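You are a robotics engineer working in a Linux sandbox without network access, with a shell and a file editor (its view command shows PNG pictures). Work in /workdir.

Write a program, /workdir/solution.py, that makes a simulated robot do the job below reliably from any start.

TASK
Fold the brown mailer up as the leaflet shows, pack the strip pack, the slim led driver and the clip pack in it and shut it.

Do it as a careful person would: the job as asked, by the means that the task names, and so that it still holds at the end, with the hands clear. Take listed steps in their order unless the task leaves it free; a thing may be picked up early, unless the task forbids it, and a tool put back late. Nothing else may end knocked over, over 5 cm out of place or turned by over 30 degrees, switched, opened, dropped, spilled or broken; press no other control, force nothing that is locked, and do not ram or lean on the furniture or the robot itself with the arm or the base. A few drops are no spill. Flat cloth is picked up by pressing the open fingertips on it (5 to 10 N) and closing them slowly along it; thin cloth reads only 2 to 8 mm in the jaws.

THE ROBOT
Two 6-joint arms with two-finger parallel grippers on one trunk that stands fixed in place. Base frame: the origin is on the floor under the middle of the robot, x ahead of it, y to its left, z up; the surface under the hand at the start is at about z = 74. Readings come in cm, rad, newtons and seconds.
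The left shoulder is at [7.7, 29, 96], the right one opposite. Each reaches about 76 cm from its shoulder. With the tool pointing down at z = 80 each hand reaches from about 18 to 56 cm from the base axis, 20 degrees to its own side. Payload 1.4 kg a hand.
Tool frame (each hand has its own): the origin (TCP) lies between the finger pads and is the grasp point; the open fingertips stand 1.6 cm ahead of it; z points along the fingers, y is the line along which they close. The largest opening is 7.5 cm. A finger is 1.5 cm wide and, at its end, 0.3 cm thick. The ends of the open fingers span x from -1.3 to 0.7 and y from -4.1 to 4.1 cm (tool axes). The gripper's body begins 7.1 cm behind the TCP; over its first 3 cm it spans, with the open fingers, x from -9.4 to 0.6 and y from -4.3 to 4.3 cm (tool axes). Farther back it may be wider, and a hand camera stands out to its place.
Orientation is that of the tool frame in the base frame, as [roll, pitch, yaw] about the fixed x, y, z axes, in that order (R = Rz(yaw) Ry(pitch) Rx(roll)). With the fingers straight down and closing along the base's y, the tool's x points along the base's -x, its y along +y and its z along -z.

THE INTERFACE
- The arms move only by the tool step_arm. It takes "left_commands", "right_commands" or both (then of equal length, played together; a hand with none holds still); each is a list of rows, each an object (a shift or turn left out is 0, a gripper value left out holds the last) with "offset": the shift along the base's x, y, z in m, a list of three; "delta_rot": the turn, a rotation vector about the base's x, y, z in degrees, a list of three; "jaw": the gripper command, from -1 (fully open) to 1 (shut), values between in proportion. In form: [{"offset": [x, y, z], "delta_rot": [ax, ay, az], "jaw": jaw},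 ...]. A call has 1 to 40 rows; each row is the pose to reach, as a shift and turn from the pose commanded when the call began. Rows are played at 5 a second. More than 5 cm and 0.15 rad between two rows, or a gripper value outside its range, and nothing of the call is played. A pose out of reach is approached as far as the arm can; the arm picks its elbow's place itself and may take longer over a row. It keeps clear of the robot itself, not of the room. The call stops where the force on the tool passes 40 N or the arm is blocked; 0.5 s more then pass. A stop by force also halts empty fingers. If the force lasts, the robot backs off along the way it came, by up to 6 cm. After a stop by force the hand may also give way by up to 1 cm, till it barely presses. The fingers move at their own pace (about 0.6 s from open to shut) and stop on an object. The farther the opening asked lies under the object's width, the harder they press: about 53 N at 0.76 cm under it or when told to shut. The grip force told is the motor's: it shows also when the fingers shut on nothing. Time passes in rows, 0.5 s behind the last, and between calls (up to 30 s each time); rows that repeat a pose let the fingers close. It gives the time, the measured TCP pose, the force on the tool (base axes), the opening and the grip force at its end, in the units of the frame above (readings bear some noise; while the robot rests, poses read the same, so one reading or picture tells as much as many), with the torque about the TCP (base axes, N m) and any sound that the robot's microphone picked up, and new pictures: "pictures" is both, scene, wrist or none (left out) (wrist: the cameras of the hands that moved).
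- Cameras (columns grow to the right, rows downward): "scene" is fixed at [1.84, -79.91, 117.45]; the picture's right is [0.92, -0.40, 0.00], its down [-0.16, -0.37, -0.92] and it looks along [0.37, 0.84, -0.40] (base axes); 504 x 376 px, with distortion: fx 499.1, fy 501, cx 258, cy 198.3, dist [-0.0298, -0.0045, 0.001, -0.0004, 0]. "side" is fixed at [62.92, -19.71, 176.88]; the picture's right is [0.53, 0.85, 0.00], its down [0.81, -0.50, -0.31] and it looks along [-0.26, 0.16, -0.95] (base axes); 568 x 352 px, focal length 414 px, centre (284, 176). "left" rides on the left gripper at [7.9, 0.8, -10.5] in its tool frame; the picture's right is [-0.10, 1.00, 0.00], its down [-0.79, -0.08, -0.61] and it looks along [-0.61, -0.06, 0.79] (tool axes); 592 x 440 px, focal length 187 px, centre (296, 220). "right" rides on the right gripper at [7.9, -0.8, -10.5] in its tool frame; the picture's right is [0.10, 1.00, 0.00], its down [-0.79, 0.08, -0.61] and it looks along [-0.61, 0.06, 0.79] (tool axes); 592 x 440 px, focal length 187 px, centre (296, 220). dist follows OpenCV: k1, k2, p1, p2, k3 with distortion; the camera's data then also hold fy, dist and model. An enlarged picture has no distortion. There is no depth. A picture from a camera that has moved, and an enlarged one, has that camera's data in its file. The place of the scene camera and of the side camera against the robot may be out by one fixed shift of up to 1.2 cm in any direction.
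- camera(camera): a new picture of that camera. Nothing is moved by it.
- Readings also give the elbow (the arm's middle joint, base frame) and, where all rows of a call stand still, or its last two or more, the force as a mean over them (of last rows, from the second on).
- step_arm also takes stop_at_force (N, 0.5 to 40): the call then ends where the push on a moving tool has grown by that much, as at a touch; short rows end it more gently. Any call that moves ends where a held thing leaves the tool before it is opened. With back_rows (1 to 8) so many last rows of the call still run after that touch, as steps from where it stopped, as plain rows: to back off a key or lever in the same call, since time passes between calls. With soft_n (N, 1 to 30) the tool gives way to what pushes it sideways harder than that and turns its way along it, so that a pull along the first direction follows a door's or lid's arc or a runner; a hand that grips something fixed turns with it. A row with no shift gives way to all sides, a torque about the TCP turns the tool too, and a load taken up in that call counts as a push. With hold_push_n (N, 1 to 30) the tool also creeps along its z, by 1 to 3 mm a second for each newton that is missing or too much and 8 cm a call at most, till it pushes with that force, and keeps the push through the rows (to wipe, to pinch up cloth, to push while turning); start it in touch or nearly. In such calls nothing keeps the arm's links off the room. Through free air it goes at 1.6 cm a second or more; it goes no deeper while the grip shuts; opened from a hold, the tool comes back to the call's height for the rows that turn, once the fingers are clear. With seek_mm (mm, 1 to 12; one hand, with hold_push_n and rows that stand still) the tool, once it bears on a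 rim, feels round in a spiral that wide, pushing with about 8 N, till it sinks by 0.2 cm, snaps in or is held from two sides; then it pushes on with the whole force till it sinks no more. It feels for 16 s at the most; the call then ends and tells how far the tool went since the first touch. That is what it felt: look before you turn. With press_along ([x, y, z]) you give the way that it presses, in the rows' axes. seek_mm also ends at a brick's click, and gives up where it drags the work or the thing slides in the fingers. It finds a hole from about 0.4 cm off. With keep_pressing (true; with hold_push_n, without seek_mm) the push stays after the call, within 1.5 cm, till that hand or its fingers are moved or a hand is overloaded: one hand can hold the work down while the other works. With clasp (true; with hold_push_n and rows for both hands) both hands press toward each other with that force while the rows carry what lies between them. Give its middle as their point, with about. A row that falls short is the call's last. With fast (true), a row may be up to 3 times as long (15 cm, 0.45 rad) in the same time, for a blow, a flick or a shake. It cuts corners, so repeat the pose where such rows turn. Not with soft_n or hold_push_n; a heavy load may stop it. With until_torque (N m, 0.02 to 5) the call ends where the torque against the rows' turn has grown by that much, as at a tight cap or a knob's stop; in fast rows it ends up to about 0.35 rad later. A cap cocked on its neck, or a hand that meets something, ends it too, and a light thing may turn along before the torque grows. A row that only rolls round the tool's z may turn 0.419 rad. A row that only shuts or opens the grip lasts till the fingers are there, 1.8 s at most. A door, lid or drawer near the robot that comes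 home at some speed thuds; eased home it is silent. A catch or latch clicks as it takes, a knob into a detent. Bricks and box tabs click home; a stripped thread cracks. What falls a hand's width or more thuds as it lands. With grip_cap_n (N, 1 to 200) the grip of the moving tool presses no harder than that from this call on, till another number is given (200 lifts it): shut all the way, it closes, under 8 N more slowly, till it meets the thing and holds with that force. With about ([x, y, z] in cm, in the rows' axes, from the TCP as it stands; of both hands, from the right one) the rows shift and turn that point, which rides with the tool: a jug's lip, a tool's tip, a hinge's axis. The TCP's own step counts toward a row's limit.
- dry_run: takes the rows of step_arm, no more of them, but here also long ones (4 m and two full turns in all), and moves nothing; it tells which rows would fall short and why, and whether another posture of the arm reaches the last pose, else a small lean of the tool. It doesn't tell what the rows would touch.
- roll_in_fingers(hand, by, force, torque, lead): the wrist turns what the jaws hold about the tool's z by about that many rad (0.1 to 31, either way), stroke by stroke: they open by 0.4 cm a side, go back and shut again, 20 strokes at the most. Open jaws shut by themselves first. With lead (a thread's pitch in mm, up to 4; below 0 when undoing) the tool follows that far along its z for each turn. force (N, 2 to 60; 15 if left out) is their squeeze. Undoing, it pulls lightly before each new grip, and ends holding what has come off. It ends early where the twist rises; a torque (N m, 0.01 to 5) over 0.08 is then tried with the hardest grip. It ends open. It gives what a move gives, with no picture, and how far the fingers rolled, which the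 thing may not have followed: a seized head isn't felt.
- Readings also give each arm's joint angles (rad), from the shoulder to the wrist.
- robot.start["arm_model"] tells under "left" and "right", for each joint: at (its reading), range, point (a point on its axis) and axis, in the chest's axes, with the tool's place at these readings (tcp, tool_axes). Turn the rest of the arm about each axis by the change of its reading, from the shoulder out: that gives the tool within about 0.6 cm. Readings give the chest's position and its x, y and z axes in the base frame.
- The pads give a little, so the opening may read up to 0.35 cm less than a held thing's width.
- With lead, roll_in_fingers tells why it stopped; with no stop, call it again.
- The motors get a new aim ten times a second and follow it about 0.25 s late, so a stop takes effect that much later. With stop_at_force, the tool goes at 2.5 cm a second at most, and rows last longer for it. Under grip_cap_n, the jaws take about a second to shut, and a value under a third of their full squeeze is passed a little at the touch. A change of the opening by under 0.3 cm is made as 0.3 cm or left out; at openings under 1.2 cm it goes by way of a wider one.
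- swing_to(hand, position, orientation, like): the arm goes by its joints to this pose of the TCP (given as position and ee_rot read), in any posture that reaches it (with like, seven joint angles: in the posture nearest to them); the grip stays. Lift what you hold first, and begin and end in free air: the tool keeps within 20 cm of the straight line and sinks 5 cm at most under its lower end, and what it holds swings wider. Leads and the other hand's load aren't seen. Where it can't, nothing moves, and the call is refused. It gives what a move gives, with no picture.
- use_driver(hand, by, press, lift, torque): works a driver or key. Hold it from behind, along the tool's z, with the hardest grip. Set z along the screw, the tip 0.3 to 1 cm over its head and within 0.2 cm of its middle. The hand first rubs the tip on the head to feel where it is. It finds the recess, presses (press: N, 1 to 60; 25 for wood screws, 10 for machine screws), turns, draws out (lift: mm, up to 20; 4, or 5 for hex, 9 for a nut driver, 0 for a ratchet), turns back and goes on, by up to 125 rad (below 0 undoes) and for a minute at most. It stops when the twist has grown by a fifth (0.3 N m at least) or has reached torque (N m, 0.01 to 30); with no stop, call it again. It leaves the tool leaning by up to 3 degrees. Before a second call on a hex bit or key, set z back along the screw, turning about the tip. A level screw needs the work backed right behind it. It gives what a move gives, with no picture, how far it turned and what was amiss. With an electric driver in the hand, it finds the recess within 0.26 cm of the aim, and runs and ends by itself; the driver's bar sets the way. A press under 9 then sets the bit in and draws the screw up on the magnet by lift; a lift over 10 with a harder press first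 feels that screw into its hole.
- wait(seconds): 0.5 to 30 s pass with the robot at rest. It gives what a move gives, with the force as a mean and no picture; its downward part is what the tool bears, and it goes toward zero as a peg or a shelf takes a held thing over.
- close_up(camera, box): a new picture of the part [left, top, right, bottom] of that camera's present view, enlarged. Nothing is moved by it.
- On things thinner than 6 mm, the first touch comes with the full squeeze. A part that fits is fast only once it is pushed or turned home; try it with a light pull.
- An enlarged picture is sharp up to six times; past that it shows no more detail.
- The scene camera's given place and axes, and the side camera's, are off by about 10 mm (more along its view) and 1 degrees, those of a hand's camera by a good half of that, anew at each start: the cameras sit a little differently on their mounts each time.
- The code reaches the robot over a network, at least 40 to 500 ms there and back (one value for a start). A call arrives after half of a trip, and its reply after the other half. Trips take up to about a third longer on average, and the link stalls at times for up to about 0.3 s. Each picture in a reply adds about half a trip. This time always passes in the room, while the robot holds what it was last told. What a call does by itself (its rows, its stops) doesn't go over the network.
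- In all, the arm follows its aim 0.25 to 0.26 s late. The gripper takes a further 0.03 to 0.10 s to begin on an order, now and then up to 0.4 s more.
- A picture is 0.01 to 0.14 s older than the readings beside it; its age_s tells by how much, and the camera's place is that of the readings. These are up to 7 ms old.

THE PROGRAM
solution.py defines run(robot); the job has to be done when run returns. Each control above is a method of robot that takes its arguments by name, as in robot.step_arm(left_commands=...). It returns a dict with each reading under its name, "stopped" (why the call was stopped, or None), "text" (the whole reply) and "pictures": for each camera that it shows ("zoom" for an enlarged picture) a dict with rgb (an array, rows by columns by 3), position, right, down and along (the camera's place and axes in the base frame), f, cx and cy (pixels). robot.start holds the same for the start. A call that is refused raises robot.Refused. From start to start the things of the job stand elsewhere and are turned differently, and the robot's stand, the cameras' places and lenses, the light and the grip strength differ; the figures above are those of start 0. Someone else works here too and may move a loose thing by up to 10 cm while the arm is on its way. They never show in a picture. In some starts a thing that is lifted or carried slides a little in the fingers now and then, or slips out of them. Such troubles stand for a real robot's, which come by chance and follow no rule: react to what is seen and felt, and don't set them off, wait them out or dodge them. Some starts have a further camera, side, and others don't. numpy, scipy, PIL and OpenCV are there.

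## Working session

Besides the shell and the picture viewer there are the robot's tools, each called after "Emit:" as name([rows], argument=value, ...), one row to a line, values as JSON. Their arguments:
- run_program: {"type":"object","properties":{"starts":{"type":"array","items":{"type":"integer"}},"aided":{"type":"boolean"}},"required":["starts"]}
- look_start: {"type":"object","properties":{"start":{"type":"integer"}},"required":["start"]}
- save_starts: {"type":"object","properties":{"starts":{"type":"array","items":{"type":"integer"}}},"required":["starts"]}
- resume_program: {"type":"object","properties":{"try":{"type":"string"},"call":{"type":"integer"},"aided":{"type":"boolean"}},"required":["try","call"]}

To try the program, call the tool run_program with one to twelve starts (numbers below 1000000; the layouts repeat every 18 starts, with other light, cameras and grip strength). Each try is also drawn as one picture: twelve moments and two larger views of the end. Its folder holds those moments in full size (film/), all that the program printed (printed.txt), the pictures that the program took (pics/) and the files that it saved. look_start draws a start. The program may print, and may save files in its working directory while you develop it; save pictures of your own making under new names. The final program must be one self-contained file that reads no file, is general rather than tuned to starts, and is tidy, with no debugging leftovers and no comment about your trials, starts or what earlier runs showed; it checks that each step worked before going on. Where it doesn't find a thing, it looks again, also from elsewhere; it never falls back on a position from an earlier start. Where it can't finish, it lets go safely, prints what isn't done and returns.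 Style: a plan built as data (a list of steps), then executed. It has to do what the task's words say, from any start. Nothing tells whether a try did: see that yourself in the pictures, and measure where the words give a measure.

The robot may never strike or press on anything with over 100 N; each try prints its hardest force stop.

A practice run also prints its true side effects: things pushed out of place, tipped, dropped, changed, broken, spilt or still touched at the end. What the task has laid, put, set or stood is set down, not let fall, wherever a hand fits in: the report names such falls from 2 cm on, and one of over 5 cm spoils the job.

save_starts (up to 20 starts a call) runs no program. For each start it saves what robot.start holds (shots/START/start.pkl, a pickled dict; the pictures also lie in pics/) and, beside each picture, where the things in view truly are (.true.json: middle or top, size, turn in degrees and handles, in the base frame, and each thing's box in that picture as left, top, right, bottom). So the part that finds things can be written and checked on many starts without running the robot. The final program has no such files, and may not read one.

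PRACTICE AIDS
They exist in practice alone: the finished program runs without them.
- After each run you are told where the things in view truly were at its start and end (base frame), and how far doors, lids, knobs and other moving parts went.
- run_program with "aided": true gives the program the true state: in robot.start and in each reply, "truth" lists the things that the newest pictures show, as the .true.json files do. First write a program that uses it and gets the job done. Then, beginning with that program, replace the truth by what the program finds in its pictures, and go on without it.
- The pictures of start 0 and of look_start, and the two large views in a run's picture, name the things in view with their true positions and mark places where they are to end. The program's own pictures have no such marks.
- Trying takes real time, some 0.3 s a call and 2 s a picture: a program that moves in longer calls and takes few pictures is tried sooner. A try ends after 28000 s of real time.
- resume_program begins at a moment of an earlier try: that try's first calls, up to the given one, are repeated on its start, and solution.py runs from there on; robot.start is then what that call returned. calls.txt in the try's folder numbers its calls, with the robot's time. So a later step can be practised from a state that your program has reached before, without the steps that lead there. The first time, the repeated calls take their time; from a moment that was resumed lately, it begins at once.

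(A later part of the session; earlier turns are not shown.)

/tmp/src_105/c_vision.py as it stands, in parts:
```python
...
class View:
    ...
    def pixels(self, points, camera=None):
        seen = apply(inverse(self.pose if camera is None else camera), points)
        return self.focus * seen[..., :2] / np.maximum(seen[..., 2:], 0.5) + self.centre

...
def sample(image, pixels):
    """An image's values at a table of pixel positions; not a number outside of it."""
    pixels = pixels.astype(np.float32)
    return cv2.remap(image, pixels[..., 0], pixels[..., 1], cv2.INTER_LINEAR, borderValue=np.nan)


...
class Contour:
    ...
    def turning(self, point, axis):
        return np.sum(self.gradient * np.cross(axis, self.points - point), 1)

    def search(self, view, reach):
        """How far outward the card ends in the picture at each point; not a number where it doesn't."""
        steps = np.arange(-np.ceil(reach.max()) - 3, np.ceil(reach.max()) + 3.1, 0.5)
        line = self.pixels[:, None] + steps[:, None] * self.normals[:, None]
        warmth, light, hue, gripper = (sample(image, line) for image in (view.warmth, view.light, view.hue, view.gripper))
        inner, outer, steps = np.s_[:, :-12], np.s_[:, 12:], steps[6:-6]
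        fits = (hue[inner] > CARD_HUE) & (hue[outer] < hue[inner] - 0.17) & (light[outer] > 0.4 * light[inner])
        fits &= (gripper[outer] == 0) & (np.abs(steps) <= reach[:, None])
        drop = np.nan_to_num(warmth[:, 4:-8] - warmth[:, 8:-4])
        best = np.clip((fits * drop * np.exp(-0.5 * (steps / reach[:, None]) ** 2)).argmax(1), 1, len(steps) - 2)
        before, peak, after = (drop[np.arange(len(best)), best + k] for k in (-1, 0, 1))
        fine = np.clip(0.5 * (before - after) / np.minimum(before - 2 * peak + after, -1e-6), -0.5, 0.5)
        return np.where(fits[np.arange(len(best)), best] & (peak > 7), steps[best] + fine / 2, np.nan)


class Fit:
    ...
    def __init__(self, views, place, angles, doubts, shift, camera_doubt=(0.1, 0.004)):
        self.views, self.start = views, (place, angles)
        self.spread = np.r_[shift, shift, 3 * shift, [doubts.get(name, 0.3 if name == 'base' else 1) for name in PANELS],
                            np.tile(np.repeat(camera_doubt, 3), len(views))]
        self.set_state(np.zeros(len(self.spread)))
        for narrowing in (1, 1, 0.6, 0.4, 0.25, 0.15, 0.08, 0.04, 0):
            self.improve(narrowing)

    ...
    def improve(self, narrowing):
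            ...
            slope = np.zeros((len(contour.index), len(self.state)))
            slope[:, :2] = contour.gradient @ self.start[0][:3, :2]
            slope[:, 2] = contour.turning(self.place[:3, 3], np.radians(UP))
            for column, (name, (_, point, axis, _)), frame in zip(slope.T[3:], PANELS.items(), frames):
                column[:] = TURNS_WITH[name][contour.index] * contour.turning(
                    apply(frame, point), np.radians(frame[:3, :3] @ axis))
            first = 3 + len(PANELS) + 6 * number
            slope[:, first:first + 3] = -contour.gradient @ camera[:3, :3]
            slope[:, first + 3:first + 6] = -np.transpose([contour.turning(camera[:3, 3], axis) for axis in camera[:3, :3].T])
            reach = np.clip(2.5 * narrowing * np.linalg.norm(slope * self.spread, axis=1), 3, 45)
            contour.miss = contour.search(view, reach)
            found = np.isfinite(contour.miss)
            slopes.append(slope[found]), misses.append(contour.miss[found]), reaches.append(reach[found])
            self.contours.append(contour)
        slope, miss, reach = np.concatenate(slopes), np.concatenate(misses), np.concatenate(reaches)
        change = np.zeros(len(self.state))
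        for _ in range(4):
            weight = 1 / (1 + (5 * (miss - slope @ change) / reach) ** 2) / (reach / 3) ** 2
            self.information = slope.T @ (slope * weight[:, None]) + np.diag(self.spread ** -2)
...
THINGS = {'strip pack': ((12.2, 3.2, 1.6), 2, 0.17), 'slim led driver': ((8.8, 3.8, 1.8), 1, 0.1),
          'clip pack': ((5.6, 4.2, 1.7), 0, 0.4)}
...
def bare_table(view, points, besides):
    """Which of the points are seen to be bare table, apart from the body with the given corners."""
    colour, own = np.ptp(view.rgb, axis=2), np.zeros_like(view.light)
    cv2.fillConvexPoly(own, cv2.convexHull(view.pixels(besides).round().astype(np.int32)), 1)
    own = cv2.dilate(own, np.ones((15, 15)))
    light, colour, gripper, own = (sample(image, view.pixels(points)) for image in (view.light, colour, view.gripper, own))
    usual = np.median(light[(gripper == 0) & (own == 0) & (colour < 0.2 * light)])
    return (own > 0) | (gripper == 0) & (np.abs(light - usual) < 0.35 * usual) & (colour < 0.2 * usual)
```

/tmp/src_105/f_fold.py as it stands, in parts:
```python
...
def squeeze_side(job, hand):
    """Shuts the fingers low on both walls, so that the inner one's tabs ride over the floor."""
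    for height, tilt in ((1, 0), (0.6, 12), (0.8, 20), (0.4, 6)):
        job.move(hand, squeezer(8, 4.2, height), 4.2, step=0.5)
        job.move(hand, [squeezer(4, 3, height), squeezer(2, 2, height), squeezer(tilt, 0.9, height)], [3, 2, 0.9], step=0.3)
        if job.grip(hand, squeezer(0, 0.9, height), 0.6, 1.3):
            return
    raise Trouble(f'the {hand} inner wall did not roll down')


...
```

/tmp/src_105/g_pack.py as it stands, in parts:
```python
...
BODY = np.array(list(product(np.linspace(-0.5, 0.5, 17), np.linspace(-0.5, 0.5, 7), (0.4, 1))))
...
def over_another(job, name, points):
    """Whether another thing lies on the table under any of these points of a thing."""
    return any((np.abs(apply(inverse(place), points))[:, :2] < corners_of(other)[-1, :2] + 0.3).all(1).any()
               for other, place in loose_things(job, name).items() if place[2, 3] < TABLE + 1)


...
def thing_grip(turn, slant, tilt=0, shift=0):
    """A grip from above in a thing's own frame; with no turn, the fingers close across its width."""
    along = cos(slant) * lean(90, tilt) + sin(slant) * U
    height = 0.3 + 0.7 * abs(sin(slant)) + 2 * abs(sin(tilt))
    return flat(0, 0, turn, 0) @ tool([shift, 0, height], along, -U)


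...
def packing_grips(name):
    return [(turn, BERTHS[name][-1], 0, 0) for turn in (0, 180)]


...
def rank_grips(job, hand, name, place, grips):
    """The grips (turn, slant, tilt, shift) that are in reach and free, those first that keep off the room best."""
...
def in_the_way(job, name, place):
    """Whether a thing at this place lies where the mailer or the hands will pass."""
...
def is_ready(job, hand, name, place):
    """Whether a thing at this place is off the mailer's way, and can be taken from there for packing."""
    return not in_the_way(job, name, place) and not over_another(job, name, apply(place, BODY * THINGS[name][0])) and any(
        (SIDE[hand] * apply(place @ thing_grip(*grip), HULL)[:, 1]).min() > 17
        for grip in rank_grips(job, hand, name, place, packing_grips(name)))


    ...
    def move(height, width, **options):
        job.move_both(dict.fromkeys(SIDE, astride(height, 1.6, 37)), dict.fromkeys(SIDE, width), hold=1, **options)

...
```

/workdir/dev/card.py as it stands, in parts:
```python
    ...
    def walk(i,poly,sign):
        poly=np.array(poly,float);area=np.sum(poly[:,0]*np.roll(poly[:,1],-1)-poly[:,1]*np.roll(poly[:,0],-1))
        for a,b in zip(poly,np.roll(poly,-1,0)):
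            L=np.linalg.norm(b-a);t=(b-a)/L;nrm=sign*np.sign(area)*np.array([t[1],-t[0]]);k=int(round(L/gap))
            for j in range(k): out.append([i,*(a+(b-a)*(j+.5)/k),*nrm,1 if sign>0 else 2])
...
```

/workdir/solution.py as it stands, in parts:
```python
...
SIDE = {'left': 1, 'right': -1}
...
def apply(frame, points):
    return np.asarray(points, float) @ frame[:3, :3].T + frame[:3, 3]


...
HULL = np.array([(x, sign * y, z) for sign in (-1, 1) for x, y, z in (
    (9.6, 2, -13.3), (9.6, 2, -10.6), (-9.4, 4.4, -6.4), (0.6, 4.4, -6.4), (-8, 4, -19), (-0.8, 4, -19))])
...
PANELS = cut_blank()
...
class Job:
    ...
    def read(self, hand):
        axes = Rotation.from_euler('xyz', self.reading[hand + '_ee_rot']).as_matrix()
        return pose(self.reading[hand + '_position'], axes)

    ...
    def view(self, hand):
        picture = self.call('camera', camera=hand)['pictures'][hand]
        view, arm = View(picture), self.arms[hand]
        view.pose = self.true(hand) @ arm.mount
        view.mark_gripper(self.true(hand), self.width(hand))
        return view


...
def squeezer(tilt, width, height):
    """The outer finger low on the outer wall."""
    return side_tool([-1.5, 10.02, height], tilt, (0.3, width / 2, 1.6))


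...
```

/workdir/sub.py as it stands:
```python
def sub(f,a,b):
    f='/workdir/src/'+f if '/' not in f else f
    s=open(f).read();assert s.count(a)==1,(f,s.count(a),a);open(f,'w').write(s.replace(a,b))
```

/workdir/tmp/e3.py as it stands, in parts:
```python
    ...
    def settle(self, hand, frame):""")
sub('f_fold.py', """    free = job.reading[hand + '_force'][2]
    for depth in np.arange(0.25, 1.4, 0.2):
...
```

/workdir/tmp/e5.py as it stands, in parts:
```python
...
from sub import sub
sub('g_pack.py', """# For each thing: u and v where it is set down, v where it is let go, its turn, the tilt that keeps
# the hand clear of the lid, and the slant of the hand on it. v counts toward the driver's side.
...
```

```bash
cd /workdir && cat > tmp/tidy1.py <<'EOF'
from sub import sub
sub('c_vision.py', """        warmth, light, hue, gripper = (sample(image, line) for image in (view.warmth, view.light, view.hue, view.gripper))
""", """        warmth, light, hue, gripper = (
            sample(image, line) for image in (view.warmth, view.light, view.hue, view.gripper))
""")
sub('c_vision.py', """        self.spread = np.r_[shift, shift, 3 * shift, [doubts.get(name, 0.3 if name == 'base' else 1) for name in PANELS],
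                            np.tile(np.repeat(camera_doubt, 3), len(views))]
""", """        creases = [doubts.get(name, 0.3 if name == 'base' else 1) for name in PANELS]
        self.spread = np.r_[shift, shift, 3 * shift, creases, np.tile(np.repeat(camera_doubt, 3), len(views))]
""")
sub('c_vision.py', """            slope[:, first + 3:first + 6] = -np.transpose([contour.turning(camera[:3, 3], axis) for axis in camera[:3, :3].T])
""", """            slope[:, first + 3:first + 6] = -np.transpose(
                [contour.turning(camera[:3, 3], axis) for axis in camera[:3, :3].T])
""")
sub('c_vision.py', """    light, colour, gripper, own = (sample(image, view.pixels(points)) for image in (view.light, colour, view.gripper, own))
""", """    pixels = view.pixels(points)
    light, colour, gripper, own = (sample(image, pixels) for image in (view.light, colour, view.gripper, own))
""")
sub('f_fold.py', """        job.move(hand, [squeezer(4, 3, height), squeezer(2, 2, height), squeezer(tilt, 0.9, height)], [3, 2, 0.9], step=0.3)
""", """        job.move(hand, [squeezer(4, 3, height), squeezer(2, 2, height), squeezer(tilt, 0.9, height)], [3, 2, 0.9],
                 step=0.3)
""")
sub('g_pack.py', """    return not in_the_way(job, name, place) and not over_another(job, name, apply(place, BODY * THINGS[name][0])) and any(
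        (SIDE[hand] * apply(place @ thing_grip(*grip), HULL)[:, 1]).min() > 17
        for grip in rank_grips(job, hand, name, place, packing_grips(name)))
""", """    if in_the_way(job, name, place) or over_another(job, name, apply(place, BODY * THINGS[name][0])):
        return False
    return any((SIDE[hand] * apply(place @ thing_grip(*grip), HULL)[:, 1]).min() > 17
               for grip in rank_grips(job, hand, name, place, packing_grips(name)))
""")
EOF
python3 tmp/tidy1.py 2>&1 || PYTHONPATH=/workdir python3 tmp/tidy1.py
python3 build.py final; awk 'length>120{print FILENAME": "FNR": "length}' solution.py; wc -l solution.py
python3 - <<'EOF'
import ast,re
s=open('/workdir/solution.py').read()
t=ast.parse(s)
names=[]
for n in ast.walk(t):
    if isinstance(n,(ast.FunctionDef,ast.ClassDef)): names.append(n.name)
    if isinstance(n,(ast.Import,ast.ImportFrom)): names+= [a.asname or a.name for a in n.names]
for n in t.body:
    if isinstance(n,ast.Assign):
        for x in ast.walk(n.targets[0]):
            if isinstance(x,ast.Name): names.append(x.id)
for n in names:
    if len(re.findall(r'\b'+re.escape(n)+r'\b',s))<2: print('unused',n)
# unused args / locals
for f in ast.walk(t):
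    if isinstance(f,ast.FunctionDef):
        loads={x.id for x in ast.walk(f) if isinstance(x,ast.Name) and isinstance(x.ctx,ast.Load)}
        stores={x.id for x in ast.walk(f) if isinstance(x,ast.Name) and isinstance(x.ctx,ast.Store)}|{a.arg for a in f.args.args}
        u=stores-loads-{'_','self'}
        if u: print(f.name,u)
for a in set(re.findall(r'(?:self|job)\.(\w+)',s)):
    if len(re.findall(r'\.'+a+r'\b',s))<2: print('attr',a)
EOF
grep -n "open(\|print(\|truth" solution.py
```

```text
1922 solution.py
unused run
attr LOW
attr improve
attr HIGH
attr STIFFNESS
attr SQUARE
attr reaches
attr play
1918:            print(f'Stopped, because {trouble}. Not done:', ', '.join(title for title, *_ in PLAN[number:]))
```

Emit:
run_program(starts=[79,80,81,82,83,84,85,86,87,88,89,90])

```text
start 79: the program ran to its end; ended at 682 s after 394 calls; force stops 0; side effects: none; picture: runs/106_start79/film.png
truly, at the start (base frame, cm): brown mailer middle [30.9, 9.4, 74.1], turned -126.0 degrees; strip pack middle [27.1, -32.0, 74.8], turned 3.0 degrees; brown mailer inside top [31.2, 9.2, 74.3], turned -126.0 degrees; slim led driver middle [29.3, 38.0, 74.9], turned 173.0 degrees; clip pack middle [48.8, 40.5, 74.8], turned 0.0 degrees; brown mailer right outer wall middle [23.1, -1.3, 74.1], turned to -0.0 degrees (shut 90.0, open 0.0); brown mailer right back ear middle [31.2, -5.7, 74.1], turned to 0.0 degrees (shut 90.0, open 0.0); brown mailer right wall top middle [21.0, -4.3, 74.1], turned to 0.0 degrees (shut 90.0, open 0.0); brown mailer right inner wall middle [18.9, -7.2, 74.1], turned to 0.0 degrees (shut 90.0, open 0.0); brown mailer left front ear middle [30.6, 24.6, 74.1], turned to -0.0 degrees (shut 90.0, open 0.0); brown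 mailer back wall middle [38.4, 4.0, 74.1], turned to -0.0 degrees (shut 90.0, open 0.0); brown mailer right front ear middle [16.4, 4.9, 74.1], turned to -0.0 degrees (shut 90.0, open 0.0); brown mailer right lid wing middle [39.2, -10.4, 74.1], turned to 0.0 degrees (shut 90.0, open 0.0); brown mailer left inner wall middle [42.9, 26.1, 74.1], turned to 0.0 degrees (shut 90.0, open 0.0); brown mailer left wall top middle [40.8, 23.1, 74.1], turned to 0.0 degrees (shut 90.0, open 0.0); brown mailer left outer wall middle [38.6, 20.1, 74.1], turned to -0.0 degrees (shut 90.0, open 0.0)
truly, at the end (base frame, cm): brown mailer middle [40.7, -0.6, 74.1], turned -91.0 degrees; slim led driver middle [43.8, 1.6, 75.2], turned 90.0 degrees; clip pack middle [43.2, -5.1, 75.1], turned -1.0 degrees; brown mailer right wall top middle [40.6, -10.2, 80.8], turned to 92.3 degrees (shut 90.0, open 0.0); brown mailer left wall top middle [40.9, 8.9, 80.8], turned to 91.2 degrees (shut 90.0, open 0.0); brown mailer right front ear middle [37.2, -10.1, 77.4], turned to 89.5 degrees (shut 90.0, open 0.0); brown mailer left front ear middle [37.6, 8.9, 77.4], turned to 89.5 degrees (shut 90.0, open 0.0); brown mailer right outer wall middle [40.5, -10.5, 77.5], turned to 89.6 degrees (shut 90.0, open 0.0); brown mailer left outer wall middle [40.9, 9.2, 77.5], turned to 89.6 degrees (shut 90.0, open 0.0); brown mailer right lid wing middle [40.7, -8.8, 78.2], turned to 103.0 degrees (shut 90.0, open 0.0); brown mailer right inner wall middle [40.6, -9.8, 77.5], turned to 87.1 degrees (shut 90.0, open 0.0); brown mailer left lid wing middle [41.0, 7.6, 78.2], turned to 100.0 degrees (shut 90.0, open 0.0); brown mailer left inner wall middle [40.9, 8.5, 77.5], turned to 88.1 degrees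 (shut 90.0, open 0.0); brown mailer right back ear middle [43.7, -10.2, 77.3], turned to 89.5 degrees (shut 90.0, open 0.0); brown mailer left back ear middle [44.1, 8.8, 77.3], turned to 89.5 degrees (shut 90.0, open 0.0); brown mailer lid middle [40.8, -0.6, 80.6], turned to 91.2 degrees (shut 90.0, open 0.0)
truly, parts that move: brown mailer right outer wall turns from 90 (shut) to 0 (open) degrees: -0 at the start, -0 to 90.4 on the way, 89.6 at the end; brown mailer right back ear turns from 90 (shut) to 0 (open) degrees: 0 at the start, -78.6 to 172 on the way, 89.5 at the end; brown mailer right wall top turns from 90 (shut) to 0 (open) degrees: 0 at the start, 0 to 99.5 on the way, 92.3 at the end; brown mailer right inner wall turns from 90 (shut) to 0 (open) degrees: 0 at the start, 0 to 109.1 on the way, 87.1 at the end; brown mailer left front ear turns from 90 (shut) to 0 (open) degrees: -0 at the start, -0 to 172 on the way, 89.5 at the end; brown mailer back wall turns from 90 (shut) to 0 (open) degrees: -0 at the start, -0 to 161.9 on the way, 91.1 at the end; brown mailer right front ear turns from 90 (shut) to 0 (open) degrees: -0 at the start, -0 to 172 on the way, 89.5 at the end; brown mailer right lid wing turns from 90 (shut) to 0 (open) degrees: 0 at the start, 0 to 172 on the way, 103 at the end

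start 80: the program ran to its end; ended at 671 s after 384 calls; force stops 0; side effects: none; picture: runs/106_start80/film.png
truly, at the start (base frame, cm): brown mailer middle [31.9, 0.2, 74.1], turned -69.0 degrees; strip pack middle [40.8, -29.8, 74.8], turned -168.0 degrees; brown mailer inside top [32.3, 0.4, 74.3], turned -69.0 degrees; slim led driver middle [35.8, 44.3, 74.9], turned -68.0 degrees; clip pack middle [57.8, 38.5, 74.8], turned 67.0 degrees; brown mailer front wall middle [23.3, -3.2, 74.1], turned to 0.0 degrees (shut 90.0, open 0.0); brown mailer left back ear middle [36.0, 14.8, 74.1], turned to 0.0 degrees (shut 90.0, open 0.0); brown mailer left lid wing middle [44.9, 17.4, 74.1], turned to 0.0 degrees (shut 90.0, open 0.0); brown mailer right front ear middle [27.9, -14.4, 74.1], turned to -0.0 degrees (shut 90.0, open 0.0); brown mailer right outer wall middle [36.8, -12.1, 74.1], turned to -0.0 degrees (shut 90.0, open 0.0); brown mailer back wall middle [40.6, 3.6, 74.1], turned to -0.0 degrees (shut 90.0, open 0.0); brown mailer left inner wall middle [24.4, 19.3, 74.1], turned to 0.0 degrees (shut 90.0, open 0.0); brown mailer left wall top middle [25.7, 15.9, 74.1], turned to 0.0 degrees (shut 90.0, open 0.0); brown mailer left front ear middle [19.0, 8.2, 74.1], turned to -0.0 degrees (shut 90.0, open 0.0); brown mailer right wall top middle [38.1, -15.5, 74.1], turned to 0.0 degrees (shut 90.0, open 0.0); brown mailer left outer wall middle [27.1, 12.5, 74.1], turned to -0.0 degrees (shut 90.0, open 0.0)
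truly, at the end (base frame, cm): brown mailer middle [41.2, 0.0, 74.1], turned -90.0 degrees; strip pack middle [38.4, -0.3, 75.1], turned -88.0 degrees; brown mailer inside top [41.6, 0.0, 74.3], turned -90.0 degrees; slim led driver middle [44.4, 2.4, 75.2], turned 94.0 degrees; clip pack middle [43.2, -4.4, 75.1], turned 1.0 degrees; brown mailer left wall top middle [41.2, 9.5, 80.8], turned to 91.7 degrees (shut 90.0, open 0.0); brown mailer right wall top middle [41.3, -9.5, 80.8], turned to 92.2 degrees (shut 90.0, open 0.0); brown mailer left front ear middle [37.9, 9.5, 77.4], turned to 89.5 degrees (shut 90.0, open 0.0); brown mailer right front ear middle [38.0, -9.5, 77.4], turned to 89.5 degrees (shut 90.0, open 0.0); brown mailer left outer wall middle [41.2, 9.9, 77.5], turned to 89.6 degrees (shut 90.0, open 0.0); brown mailer right outer wall middle [41.3, -9.8, 77.5], turned to 89.6 degrees (shut 90.0, open 0.0); brown mailer left lid wing middle [41.3, 8.3, 78.2], turned to 99.5 degrees (shut 90.0, open 0.0); brown mailer left inner wall middle [41.2, 9.1, 77.5], turned to 87.7 degrees (shut 90.0, open 0.0); brown mailer right lid wing middle [41.4, -8.1, 78.2], turned to 102.9 degrees (shut 90.0, open 0.0); brown mailer right inner wall middle [41.3, -9.1, 77.5], turned to 87.2 degrees (shut 90.0, open 0.0); brown mailer left back ear middle [44.4, 9.5, 77.3], turned to 89.5 degrees (shut 90.0, open 0.0)
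truly, parts that move: brown mailer front wall turns from 90 (shut) to 0 (open) degrees: 0 at the start, 0 to 92.4 on the way, 89.2 at the end; brown mailer left back ear turns from 90 (shut) to 0 (open) degrees: 0 at the start, -79.1 to 172 on the way, 89.5 at the end; brown mailer left lid wing turns from 90 (shut) to 0 (open) degrees: 0 at the start, 0 to 172 on the way, 99.5 at the end; brown mailer right front ear turns from 90 (shut) to 0 (open) degrees: -0 at the start, -0 to 172 on the way, 89.5 at the end; brown mailer right outer wall turns from 90 (shut) to 0 (open) degrees: -0 at the start, -0 to 90.4 on the way, 89.6 at the end; brown mailer back wall turns from 90 (shut) to 0 (open) degrees: -0 at the start, -0 to 161.6 on the way, 91.1 at the end; brown mailer left inner wall turns from 90 (shut) to 0 (open) degrees: 0 at the start, 0 to 102.2 on the way, 87.7 at the end; brown mailer left wall top turns from 90 (shut) to 0 (open) degrees: 0 at the start, 0 to 99.5 on the way, 91.7 at the end

start 81: the program ran to its end; ended at 709 s after 413 calls; force stops 0; side effects: none; picture: runs/106_start81/film.png
truly, at the start (base frame, cm): brown mailer middle [33.1, -17.4, 74.1], turned -88.0 degrees; strip pack middle [28.7, -48.2, 74.8], turned 161.0 degrees; brown mailer inside top [33.5, -17.3, 74.3], turned -88.0 degrees; slim led driver middle [23.8, 23.4, 74.9], turned 109.0 degrees; clip pack middle [44.1, 6.8, 74.8], turned 36.0 degrees; brown mailer right wall top middle [33.7, -34.2, 74.1], turned to 0.0 degrees (shut 90.0, open 0.0); brown mailer right outer wall middle [33.6, -30.5, 74.1], turned to -0.0 degrees (shut 90.0, open 0.0); brown mailer left front ear middle [23.7, -5.5, 74.1], turned to -0.0 degrees (shut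 90.0, open 0.0); brown mailer right inner wall middle [33.8, -37.9, 74.1], turned to 0.0 degrees (shut 90.0, open 0.0); brown mailer left wall top middle [32.6, -0.5, 74.1], turned to 0.0 degrees (shut 90.0, open 0.0); brown mailer left inner wall middle [32.5, 3.2, 74.1], turned to 0.0 degrees (shut 90.0, open 0.0); brown mailer left outer wall middle [32.7, -4.2, 74.1], turned to -0.0 degrees (shut 90.0, open 0.0); brown mailer right front ear middle [24.4, -29.8, 74.1], turned to -0.0 degrees (shut 90.0, open 0.0); brown mailer right back ear middle [42.6, -29.2, 74.1], turned to 0.0 degrees (shut 90.0, open 0.0); brown mailer left back ear middle [41.9, -5.0, 74.1], turned to 0.0 degrees (shut 90.0, open 0.0); brown mailer front wall middle [23.9, -17.6, 74.1], turned to 0.0 degrees (shut 90.0, open 0.0)
truly, at the end (base frame, cm): brown mailer middle [40.3, 0.4, 74.1], turned -87.0 degrees; strip pack middle [37.0, 0.1, 75.1], turned -86.0 degrees; brown mailer inside top [40.6, 0.4, 74.3], turned -87.0 degrees; slim led driver middle [43.3, 2.7, 75.2], turned 96.0 degrees; clip pack middle [42.8, -4.1, 75.1], turned -179.0 degrees; brown mailer left wall top middle [39.8, 9.9, 80.8], turned to 92.5 degrees (shut 90.0, open 0.0); brown mailer right wall top middle [40.7, -9.2, 80.8], turned to 92.0 degrees (shut 90.0, open 0.0); brown mailer left front ear middle [36.5, 9.7, 77.4], turned to 89.5 degrees (shut 90.0, open 0.0); brown mailer right front ear middle [37.4, -9.3, 77.4], turned to 89.5 degrees (shut 90.0, open 0.0); brown mailer left outer wall middle [39.8, 10.2, 77.5], turned to 89.6 degrees (shut 90.0, open 0.0); brown mailer left lid wing middle [40.0, 8.7, 78.2], turned to 99.3 degrees (shut 90.0, open 0.0); brown mailer right outer wall middle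 [40.7, -9.5, 77.5], turned to 89.6 degrees (shut 90.0, open 0.0); brown mailer left inner wall middle [39.8, 9.5, 77.5], turned to 86.9 degrees (shut 90.0, open 0.0); brown mailer right lid wing middle [40.7, -7.8, 78.2], turned to 103.0 degrees (shut 90.0, open 0.0); brown mailer right inner wall middle [40.7, -8.8, 77.5], turned to 87.4 degrees (shut 90.0, open 0.0); brown mailer left back ear middle [43.0, 10.0, 77.3], turned to 89.5 degrees (shut 90.0, open 0.0)
truly, parts that move: brown mailer right wall top turns from 90 (shut) to 0 (open) degrees: 0 at the start, 0 to 99 on the way, 92 at the end; brown mailer right outer wall turns from 90 (shut) to 0 (open) degrees: -0 at the start, -0.1 to 90.4 on the way, 89.6 at the end; brown mailer left front ear turns from 90 (shut) to 0 (open) degrees: -0 at the start, -0 to 172 on the way, 89.5 at the end; brown mailer right inner wall turns from 90 (shut) to 0 (open) degrees: 0 at the start, 0 to 99 on the way, 87.4 at the end; brown mailer left wall top turns from 90 (shut) to 0 (open) degrees: 0 at the start, 0 to 99.6 on the way, 92.5 at the end; brown mailer left inner wall turns from 90 (shut) to 0 (open) degrees: 0 at the start, 0 to 109.9 on the way, 86.9 at the end; brown mailer left outer wall turns from 90 (shut) to 0 (open) degrees: -0 at the start, -0.1 to 90.4 on the way, 89.6 at the end; brown mailer right front ear turns from 90 (shut) to 0 (open) degrees: -0 at the start, -0 to 172 on the way, 89.5 at the end

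start 82: the program ran to its end; ended at 582 s after 349 calls; force stops 0; side effects: none; picture: runs/106_start82/film.png
truly, at the start (base frame, cm): brown mailer middle [35.2, 0.4, 74.1], turned -97.0 degrees; strip pack middle [47.4, -32.2, 74.8], turned 11.0 degrees; brown mailer inside top [35.6, 0.4, 74.3], turned -97.0 degrees; slim led driver middle [47.4, 36.3, 74.9], turned 14.0 degrees; clip pack middle [45.1, 49.2, 74.8], turned -107.0 degrees; brown mailer left front ear middle [27.6, 13.5, 74.1], turned to -0.0 degrees (shut 90.0, open 0.0); brown mailer left wall top middle [37.2, 17.2, 74.1], turned to 0.0 degrees (shut 90.0, open 0.0); brown mailer left outer wall middle [36.8, 13.5, 74.1], turned to -0.0 degrees (shut 90.0, open 0.0); brown mailer left inner wall middle [37.6, 20.8, 74.1], turned to 0.0 degrees (shut 90.0, open 0.0); brown mailer front wall middle [26.1, 1.5, 74.1], turned to 0.0 degrees (shut 90.0, open 0.0); brown mailer left back ear middle [45.7, 11.4, 74.1], turned to 0.0 degrees (shut 90.0, open 0.0); brown mailer right inner wall middle [32.9, -20.0, 74.1], turned to 0.0 degrees (shut 90.0, open 0.0); brown mailer back wall middle [44.5, -0.7, 74.1], turned to -0.0 degrees (shut 90.0, open 0.0); brown mailer right wall top middle [33.3, -16.4, 74.1], turned to 0.0 degrees (shut 90.0, open 0.0); brown mailer left lid wing middle [54.8, 9.4, 74.1], turned to 0.0 degrees (shut 90.0, open 0.0); brown mailer right outer wall middle [33.7, -12.7, 74.1], turned to -0.0 degrees (shut 90.0, open 0.0)
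truly, at the end (base frame, cm): brown mailer middle [40.7, 0.3, 74.1], turned -89.0 degrees; strip pack middle [37.7, 0.2, 75.1], turned 92.0 degrees; brown mailer inside top [41.1, 0.3, 74.3], turned -89.0 degrees; slim led driver middle [43.8, 2.6, 75.2], turned -88.0 degrees; clip pack middle [43.0, -4.2, 75.1], turned -178.0 degrees; brown mailer left wall top middle [40.6, 9.9, 80.8], turned to 91.5 degrees (shut 90.0, open 0.0); brown mailer right wall top middle [40.8, -9.2, 80.8], turned to 91.9 degrees (shut 90.0, open 0.0); brown mailer left front ear middle [37.3, 9.8, 77.4], turned to 89.5 degrees (shut 90.0, open 0.0); brown mailer right front ear middle [37.5, -9.2, 77.4], turned to 89.5 degrees (shut 90.0, open 0.0); brown mailer left outer wall middle [40.6, 10.2, 77.5], turned to 89.6 degrees (shut 90.0, open 0.0); brown mailer right outer wall middle [40.8, -9.5, 77.5], turned to 89.6 degrees (shut 90.0, open 0.0); brown mailer left lid wing middle [40.7, 8.7, 78.2], turned to 99.0 degrees (shut 90.0, open 0.0); brown mailer left inner wall middle [40.6, 9.5, 77.5], turned to 87.9 degrees (shut 90.0, open 0.0); brown mailer right lid wing middle [40.9, -7.8, 78.2], turned to 102.9 degrees (shut 90.0, open 0.0); brown mailer right inner wall middle [40.8, -8.8, 77.5], turned to 87.5 degrees (shut 90.0, open 0.0); brown mailer left back ear middle [43.8, 9.9, 77.3], turned to 89.5 degrees (shut 90.0, open 0.0)
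truly, parts that move: brown mailer left front ear turns from 90 (shut) to 0 (open) degrees: -0 at the start, -0 to 172 on the way, 89.5 at the end; brown mailer left wall top turns from 90 (shut) to 0 (open) degrees: 0 at the start, 0 to 99.3 on the way, 91.5 at the end; brown mailer left outer wall turns from 90 (shut) to 0 (open) degrees: -0 at the start, -0 to 90.4 on the way, 89.6 at the end; brown mailer left inner wall turns from 90 (shut) to 0 (open) degrees: 0 at the start, 0 to 109.3 on the way, 87.9 at the end; brown mailer front wall turns from 90 (shut) to 0 (open) degrees: 0 at the start, 0 to 89.7 on the way, 89.2 at the end; brown mailer left back ear turns from 90 (shut) to 0 (open) degrees: 0 at the start, -78.6 to 172 on the way, 89.5 at the end; brown mailer right inner wall turns from 90 (shut) to 0 (open) degrees: 0 at the start, 0 to 108 on the way, 87.5 at the end; brown mailer back wall turns from 90 (shut) to 0 (open) degrees: -0 at the start, -0 to 161.9 on the way, 91.1 at the end

start 83: the program ran to its end; ended at 783 s after 434 calls; force stops 0; side effects: none; picture: runs/106_start83/film.png
truly, at the start (base frame, cm): brown mailer middle [44.4, -2.1, 74.1], turned -95.0 degrees; strip pack middle [66.2, -40.0, 74.8], turned -24.0 degrees; brown mailer inside top [44.8, -2.2, 74.3], turned -95.0 degrees; slim led driver middle [58.8, 32.2, 74.9], turned 102.0 degrees; clip pack middle [37.5, 28.7, 74.8], turned 4.0 degrees; brown mailer right front ear middle [34.2, -13.4, 74.1], turned to -0.0 degrees (shut 90.0, open 0.0); brown mailer front wall middle [35.2, -1.3, 74.1], turned to 0.0 degrees (shut 90.0, open 0.0); brown mailer right outer wall middle [43.2, -15.3, 74.1], turned to -0.0 degrees (shut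 90.0, open 0.0); brown mailer right wall top middle [42.9, -18.9, 74.1], turned to 0.0 degrees (shut 90.0, open 0.0); brown mailer right inner wall middle [42.6, -22.6, 74.1], turned to 0.0 degrees (shut 90.0, open 0.0); brown mailer left front ear middle [36.3, 10.7, 74.1], turned to -0.0 degrees (shut 90.0, open 0.0); brown mailer right back ear middle [52.4, -15.0, 74.1], turned to 0.0 degrees (shut 90.0, open 0.0); brown mailer left outer wall middle [45.5, 11.0, 74.1], turned to -0.0 degrees (shut 90.0, open 0.0); brown mailer left wall top middle [45.8, 14.7, 74.1], turned to 0.0 degrees (shut 90.0, open 0.0); brown mailer left inner wall middle [46.1, 18.3, 74.1], turned to 0.0 degrees (shut 90.0, open 0.0); brown mailer back wall middle [53.6, -2.9, 74.1], turned to -0.0 degrees (shut 90.0, open 0.0)
truly, at the end (base frame, cm): brown mailer middle [40.8, 0.7, 74.1], turned -88.0 degrees; strip pack middle [37.6, 0.2, 75.1], turned 94.0 degrees; brown mailer inside top [41.2, 0.7, 74.3], turned -88.0 degrees; slim led driver middle [43.7, 3.0, 75.2], turned -84.0 degrees; clip pack middle [43.5, -3.8, 75.1], turned 3.0 degrees; brown mailer left wall top middle [40.4, 10.2, 80.8], turned to 92.6 degrees (shut 90.0, open 0.0); brown mailer right wall top middle [41.2, -8.8, 80.8], turned to 92.1 degrees (shut 90.0, open 0.0); brown mailer left front ear middle [37.1, 10.1, 77.4], turned to 89.5 degrees (shut 90.0, open 0.0); brown mailer right front ear middle [37.9, -8.9, 77.4], turned to 89.5 degrees (shut 90.0, open 0.0); brown mailer left outer wall middle [40.4, 10.6, 77.5], turned to 89.6 degrees (shut 90.0, open 0.0); brown mailer right outer wall middle [41.3, -9.1, 77.5], turned to 89.6 degrees (shut 90.0, open 0.0); brown mailer left lid wing middle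 [40.6, 9.0, 78.2], turned to 99.5 degrees (shut 90.0, open 0.0); brown mailer left inner wall middle [40.4, 9.9, 77.5], turned to 86.7 degrees (shut 90.0, open 0.0); brown mailer right lid wing middle [41.3, -7.4, 78.2], turned to 103.0 degrees (shut 90.0, open 0.0); brown mailer right inner wall middle [41.2, -8.4, 77.5], turned to 87.3 degrees (shut 90.0, open 0.0); brown mailer left back ear middle [43.6, 10.4, 77.3], turned to 89.5 degrees (shut 90.0, open 0.0)
truly, parts that move: brown mailer right front ear turns from 90 (shut) to 0 (open) degrees: -0 at the start, -0 to 172 on the way, 89.5 at the end; brown mailer front wall turns from 90 (shut) to 0 (open) degrees: 0 at the start, 0 to 89.8 on the way, 89.2 at the end; brown mailer right outer wall turns from 90 (shut) to 0 (open) degrees: -0 at the start, -0.1 to 90.4 on the way, 89.6 at the end; brown mailer right wall top turns from 90 (shut) to 0 (open) degrees: 0 at the start, 0 to 99.6 on the way, 92.1 at the end; brown mailer right inner wall turns from 90 (shut) to 0 (open) degrees: 0 at the start, 0 to 104.3 on the way, 87.3 at the end; brown mailer left front ear turns from 90 (shut) to 0 (open) degrees: -0 at the start, -0 to 172 on the way, 89.5 at the end; brown mailer right back ear turns from 90 (shut) to 0 (open) degrees: 0 at the start, -79 to 171.7 on the way, 89.5 at the end; brown mailer left outer wall turns from 90 (shut) to 0 (open) degrees: -0 at the start, -0 to 90.4 on the way, 89.6 at the end

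start 84: the program ran to its end; ended at 649 s after 391 calls; force stops 0; side effects: none; picture: runs/106_start84/film.png
truly, at the start (base frame, cm): brown mailer middle [32.9, -3.4, 74.1], turned -76.0 degrees; strip pack middle [39.1, -36.7, 74.8], turned 55.0 degrees; brown mailer inside top [33.3, -3.3, 74.3], turned -76.0 degrees; slim led driver middle [51.1, 35.4, 74.9], turned 84.0 degrees; clip pack middle [42.3, 24.8, 74.8], turned 108.0 degrees; brown mailer left wall top middle [28.8, 13.0, 74.1], turned to 0.0 degrees (shut 90.0, open 0.0); brown mailer left inner wall middle [27.9, 16.5, 74.1], turned to 0.0 degrees (shut 90.0, open 0.0); brown mailer left outer wall middle [29.7, 9.4, 74.1], turned to -0.0 degrees (shut 90.0, open 0.0); brown mailer front wall middle [24.0, -5.6, 74.1], turned to 0.0 degrees (shut 90.0, open 0.0); brown mailer right front ear middle [27.0, -17.4, 74.1], turned to -0.0 degrees (shut 90.0, open 0.0); brown mailer left back ear middle [38.8, 10.6, 74.1], turned to 0.0 degrees (shut 90.0, open 0.0); brown mailer left front ear middle [21.1, 6.2, 74.1], turned to -0.0 degrees (shut 90.0, open 0.0); brown mailer right outer wall middle [36.1, -16.2, 74.1], turned to -0.0 degrees (shut 90.0, open 0.0); brown mailer right wall top middle [37.0, -19.8, 74.1], turned to 0.0 degrees (shut 90.0, open 0.0); brown mailer left lid wing middle [48.0, 11.9, 74.1], turned to 0.0 degrees (shut 90.0, open 0.0); brown mailer right inner wall middle [37.9, -23.3, 74.1], turned to 0.0 degrees (shut 90.0, open 0.0)
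truly, at the end (base frame, cm): brown mailer middle [41.4, 0.2, 74.1], turned -89.0 degrees; strip pack middle [38.5, 0.0, 75.1], turned 93.0 degrees; brown mailer inside top [41.8, 0.2, 74.3], turned -89.0 degrees; slim led driver middle [44.5, 2.7, 75.2], turned 93.0 degrees; brown mailer right wall top middle [41.6, -9.3, 80.8], turned to 91.8 degrees (shut 90.0, open 0.0); brown mailer left wall top middle [41.1, 9.7, 80.9], turned to 90.2 degrees (shut 90.0, open 0.0); brown mailer right front ear middle [38.3, -9.4, 77.4], turned to 89.5 degrees (shut 90.0, open 0.0); brown mailer left front ear middle [37.8, 9.6, 77.4], turned to 89.5 degrees (shut 90.0, open 0.0); brown mailer right outer wall middle [41.6, -9.6, 77.5], turned to 89.6 degrees (shut 90.0, open 0.0); brown mailer left outer wall middle [41.1, 10.1, 77.5], turned to 89.6 degrees (shut 90.0, open 0.0); brown mailer left lid wing middle [41.2, 8.5, 78.2], turned to 98.9 degrees (shut 90.0, open 0.0); brown mailer right lid wing middle [41.7, -7.9, 78.2], turned to 102.9 degrees (shut 90.0, open 0.0); brown mailer right inner wall middle [41.6, -8.9, 77.5], turned to 87.6 degrees (shut 90.0, open 0.0); brown mailer left inner wall middle [41.1, 9.3, 77.6], turned to 89.2 degrees (shut 90.0, open 0.0); brown mailer right back ear middle [44.8, -9.2, 77.3], turned to 89.5 degrees (shut 90.0, open 0.0); brown mailer left back ear middle [44.3, 9.8, 77.3], turned to 89.5 degrees (shut 90.0, open 0.0)
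truly, parts that move: brown mailer left wall top turns from 90 (shut) to 0 (open) degrees: 0 at the start, 0 to 98.6 on the way, 90.2 at the end; brown mailer left inner wall turns from 90 (shut) to 0 (open) degrees: 0 at the start, 0 to 104.7 on the way, 89.2 at the end; brown mailer left outer wall turns from 90 (shut) to 0 (open) degrees: -0 at the start, -0.1 to 90.4 on the way, 89.6 at the end; brown mailer front wall turns from 90 (shut) to 0 (open) degrees: 0 at the start, 0 to 90.1 on the way, 89.2 at the end; brown mailer right front ear turns from 90 (shut) to 0 (open) degrees: -0 at the start, -0 to 172 on the way, 89.5 at the end; brown mailer left back ear turns from 90 (shut) to 0 (open) degrees: 0 at the start, -79 to 171.8 on the way, 89.5 at the end; brown mailer left front ear turns from 90 (shut) to 0 (open) degrees: -0 at the start, -0 to 172 on the way, 89.5 at the end; brown mailer right outer wall turns from 90 (shut) to 0 (open) degrees: -0 at the start, -0 to 90.4 on the way, 89.6 at the end

start 85: the program ran to its end; ended at 673 s after 396 calls; force stops 0; side effects: none; picture: runs/106_start85/film.png
truly, at the start (base frame, cm): brown mailer middle [31.2, 5.3, 74.1], turned -84.0 degrees; strip pack middle [30.7, -30.0, 74.8], turned -147.0 degrees; brown mailer inside top [31.6, 5.4, 74.3], turned -84.0 degrees; slim led driver middle [39.2, 48.0, 74.9], turned 138.0 degrees; clip pack middle [46.9, 36.3, 74.8], turned 102.0 degrees; brown mailer right front ear middle [23.4, -7.7, 74.1], turned to -0.0 degrees (shut 90.0, open 0.0); brown mailer right outer wall middle [32.6, -7.8, 74.1], turned to -0.0 degrees (shut 90.0, open 0.0); brown mailer right wall top middle [33.0, -11.5, 74.1], turned to 0.0 degrees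 (shut 90.0, open 0.0); brown mailer front wall middle [22.1, 4.4, 74.1], turned to 0.0 degrees (shut 90.0, open 0.0); brown mailer right inner wall middle [33.4, -15.1, 74.1], turned to 0.0 degrees (shut 90.0, open 0.0); brown mailer right back ear middle [41.6, -5.8, 74.1], turned to 0.0 degrees (shut 90.0, open 0.0); brown mailer left inner wall middle [29.1, 25.7, 74.1], turned to 0.0 degrees (shut 90.0, open 0.0); brown mailer left wall top middle [29.5, 22.1, 74.1], turned to 0.0 degrees (shut 90.0, open 0.0); brown mailer back wall middle [40.5, 6.3, 74.1], turned to -0.0 degrees (shut 90.0, open 0.0); brown mailer left outer wall middle [29.9, 18.5, 74.1], turned to -0.0 degrees (shut 90.0, open 0.0); brown mailer left back ear middle [39.1, 18.4, 74.1], turned to 0.0 degrees (shut 90.0, open 0.0)
truly, at the end (base frame, cm): brown mailer middle [40.0, -0.6, 74.1], turned -84.0 degrees; strip pack middle [36.8, -1.2, 75.1], turned -84.0 degrees; brown mailer inside top [40.4, -0.6, 74.3], turned -84.0 degrees; slim led driver middle [42.6, 2.0, 75.2], turned 98.0 degrees; clip pack middle [42.9, -4.9, 75.1], turned 8.0 degrees; brown mailer right wall top middle [41.0, -10.1, 80.8], turned to 92.2 degrees (shut 90.0, open 0.0); brown mailer left wall top middle [39.0, 8.8, 80.8], turned to 91.0 degrees (shut 90.0, open 0.0); brown mailer right front ear middle [37.7, -10.4, 77.4], turned to 89.5 degrees (shut 90.0, open 0.0); brown mailer left front ear middle [35.7, 8.5, 77.4], turned to 89.5 degrees (shut 90.0, open 0.0); brown mailer right outer wall middle [41.0, -10.4, 77.5], turned to 89.6 degrees (shut 90.0, open 0.0); brown mailer left outer wall middle [38.9, 9.2, 77.5], turned to 89.6 degrees (shut 90.0, open 0.0); brown mailer left lid wing middle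 [39.2, 7.6, 78.2], turned to 99.9 degrees (shut 90.0, open 0.0); brown mailer right lid wing middle [40.9, -8.7, 78.2], turned to 102.9 degrees (shut 90.0, open 0.0); brown mailer right inner wall middle [41.0, -9.7, 77.5], turned to 87.2 degrees (shut 90.0, open 0.0); brown mailer left inner wall middle [39.0, 8.5, 77.5], turned to 88.4 degrees (shut 90.0, open 0.0); brown mailer left back ear middle [42.1, 9.2, 77.3], turned to 89.5 degrees (shut 90.0, open 0.0)
truly, parts that move: brown mailer right front ear turns from 90 (shut) to 0 (open) degrees: -0 at the start, -0 to 172 on the way, 89.5 at the end; brown mailer right outer wall turns from 90 (shut) to 0 (open) degrees: -0 at the start, -0 to 90.4 on the way, 89.6 at the end; brown mailer right wall top turns from 90 (shut) to 0 (open) degrees: 0 at the start, 0 to 99.6 on the way, 92.2 at the end; brown mailer front wall turns from 90 (shut) to 0 (open) degrees: 0 at the start, 0 to 90.3 on the way, 89.2 at the end; brown mailer right inner wall turns from 90 (shut) to 0 (open) degrees: 0 at the start, 0 to 99.6 on the way, 87.2 at the end; brown mailer right back ear turns from 90 (shut) to 0 (open) degrees: 0 at the start, -79.5 to 172 on the way, 89.5 at the end; brown mailer left inner wall turns from 90 (shut) to 0 (open) degrees: 0 at the start, 0 to 110 on the way, 88.4 at the end; brown mailer left wall top turns from 90 (shut) to 0 (open) degrees: 0 at the start, 0 to 99 on the way, 91 at the end

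start 86: the program ran to its end; ended at 785 s after 446 calls; force stops 0; side effects: none; picture: runs/106_start86/film.png
truly, at the start (base frame, cm): brown mailer middle [27.1, -4.2, 74.1], turned -122.0 degrees; strip pack middle [50.0, -34.3, 74.8], turned 107.0 degrees; brown mailer inside top [27.5, -4.4, 74.3], turned -122.0 degrees; slim led driver middle [42.5, 33.1, 74.9], turned 119.0 degrees; clip pack middle [54.2, 13.9, 74.8], turned -51.0 degrees; brown mailer left front ear middle [25.8, 10.9, 74.1], turned to -0.0 degrees (shut 90.0, open 0.0); brown mailer left wall top middle [36.0, 10.1, 74.1], turned to 0.0 degrees (shut 90.0, open 0.0); brown mailer left outer wall middle [34.1, 7.0, 74.1], turned to -0.0 degrees (shut 90.0, open 0.0); brown mailer right back ear middle [28.5, -19.3, 74.1], turned to 0.0 degrees (shut 90.0, open 0.0); brown mailer left inner wall middle [37.9, 13.2, 74.1], turned to 0.0 degrees (shut 90.0, open 0.0); brown mailer back wall middle [35.0, -9.1, 74.1], turned to -0.0 degrees (shut 90.0, open 0.0); brown mailer right outer wall middle [20.2, -15.4, 74.1], turned to -0.0 degrees (shut 90.0, open 0.0); brown mailer right lid wing middle [36.9, -23.4, 74.1], turned to 0.0 degrees (shut 90.0, open 0.0); brown mailer lid middle [42.7, -13.9, 74.1], turned to -0.0 degrees (shut 90.0, open 0.0); brown mailer right wall top middle [18.2, -18.6, 74.1], turned to 0.0 degrees (shut 90.0, open 0.0); brown mailer left back ear middle [41.3, 1.3, 74.1], turned to 0.0 degrees (shut 90.0, open 0.0)
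truly, at the end (base frame, cm): brown mailer middle [40.6, 0.3, 74.1], turned -88.0 degrees; strip pack middle [37.7, -0.1, 75.1], turned -87.0 degrees; brown mailer inside top [41.0, 0.3, 74.3], turned -88.0 degrees; clip pack middle [43.2, -4.2, 75.1], turned 2.0 degrees; brown mailer right wall top middle [40.9, -9.2, 80.8], turned to 91.9 degrees (shut 90.0, open 0.0); brown mailer left wall top middle [40.2, 9.8, 80.8], turned to 92.1 degrees (shut 90.0, open 0.0); brown mailer left front ear middle [36.9, 9.7, 77.4], turned to 89.5 degrees (shut 90.0, open 0.0); brown mailer right outer wall middle [41.0, -9.6, 77.5], turned to 89.6 degrees (shut 90.0, open 0.0); brown mailer left outer wall middle [40.2, 10.1, 77.5], turned to 89.6 degrees (shut 90.0, open 0.0); brown mailer right lid wing middle [41.0, -7.9, 78.2], turned to 102.9 degrees (shut 90.0, open 0.0); brown mailer left lid wing middle [40.4, 8.6, 78.2], turned to 99.6 degrees (shut 90.0, open 0.0); brown mailer right inner wall middle [40.9, -8.9, 77.5], turned to 87.5 degrees (shut 90.0, open 0.0); brown mailer left inner wall middle [40.2, 9.4, 77.5], turned to 87.2 degrees (shut 90.0, open 0.0); brown mailer right back ear middle [44.1, -9.1, 77.3], turned to 89.5 degrees (shut 90.0, open 0.0); brown mailer left back ear middle [43.4, 9.9, 77.3], turned to 89.5 degrees (shut 90.0, open 0.0); brown mailer lid middle [40.6, 0.3, 80.6], turned to 91.2 degrees (shut 90.0, open 0.0)
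truly, parts that move: brown mailer left front ear turns from 90 (shut) to 0 (open) degrees: -0 at the start, -0 to 172 on the way, 89.5 at the end; brown mailer left wall top turns from 90 (shut) to 0 (open) degrees: 0 at the start, -0.1 to 99.6 on the way, 92.1 at the end; brown mailer left outer wall turns from 90 (shut) to 0 (open) degrees: -0 at the start, -0 to 90.4 on the way, 89.6 at the end; brown mailer right back ear turns from 90 (shut) to 0 (open) degrees: 0 at the start, -79 to 172 on the way, 89.5 at the end; brown mailer left inner wall turns from 90 (shut) to 0 (open) degrees: 0 at the start, 0 to 108.3 on the way, 87.2 at the end; brown mailer back wall turns from 90 (shut) to 0 (open) degrees: -0 at the start, -0 to 162.3 on the way, 91.1 at the end; brown mailer right outer wall turns from 90 (shut) to 0 (open) degrees: -0 at the start, -0.1 to 90.4 on the way, 89.6 at the end; brown mailer right lid wing turns from 90 (shut) to 0 (open) degrees: 0 at the start, 0 to 172 on the way, 102.9 at the end

start 87: the program ran to its end; ended at 870 s after 451 calls; force stops 0; side effects: none; picture: runs/106_start87/film.png
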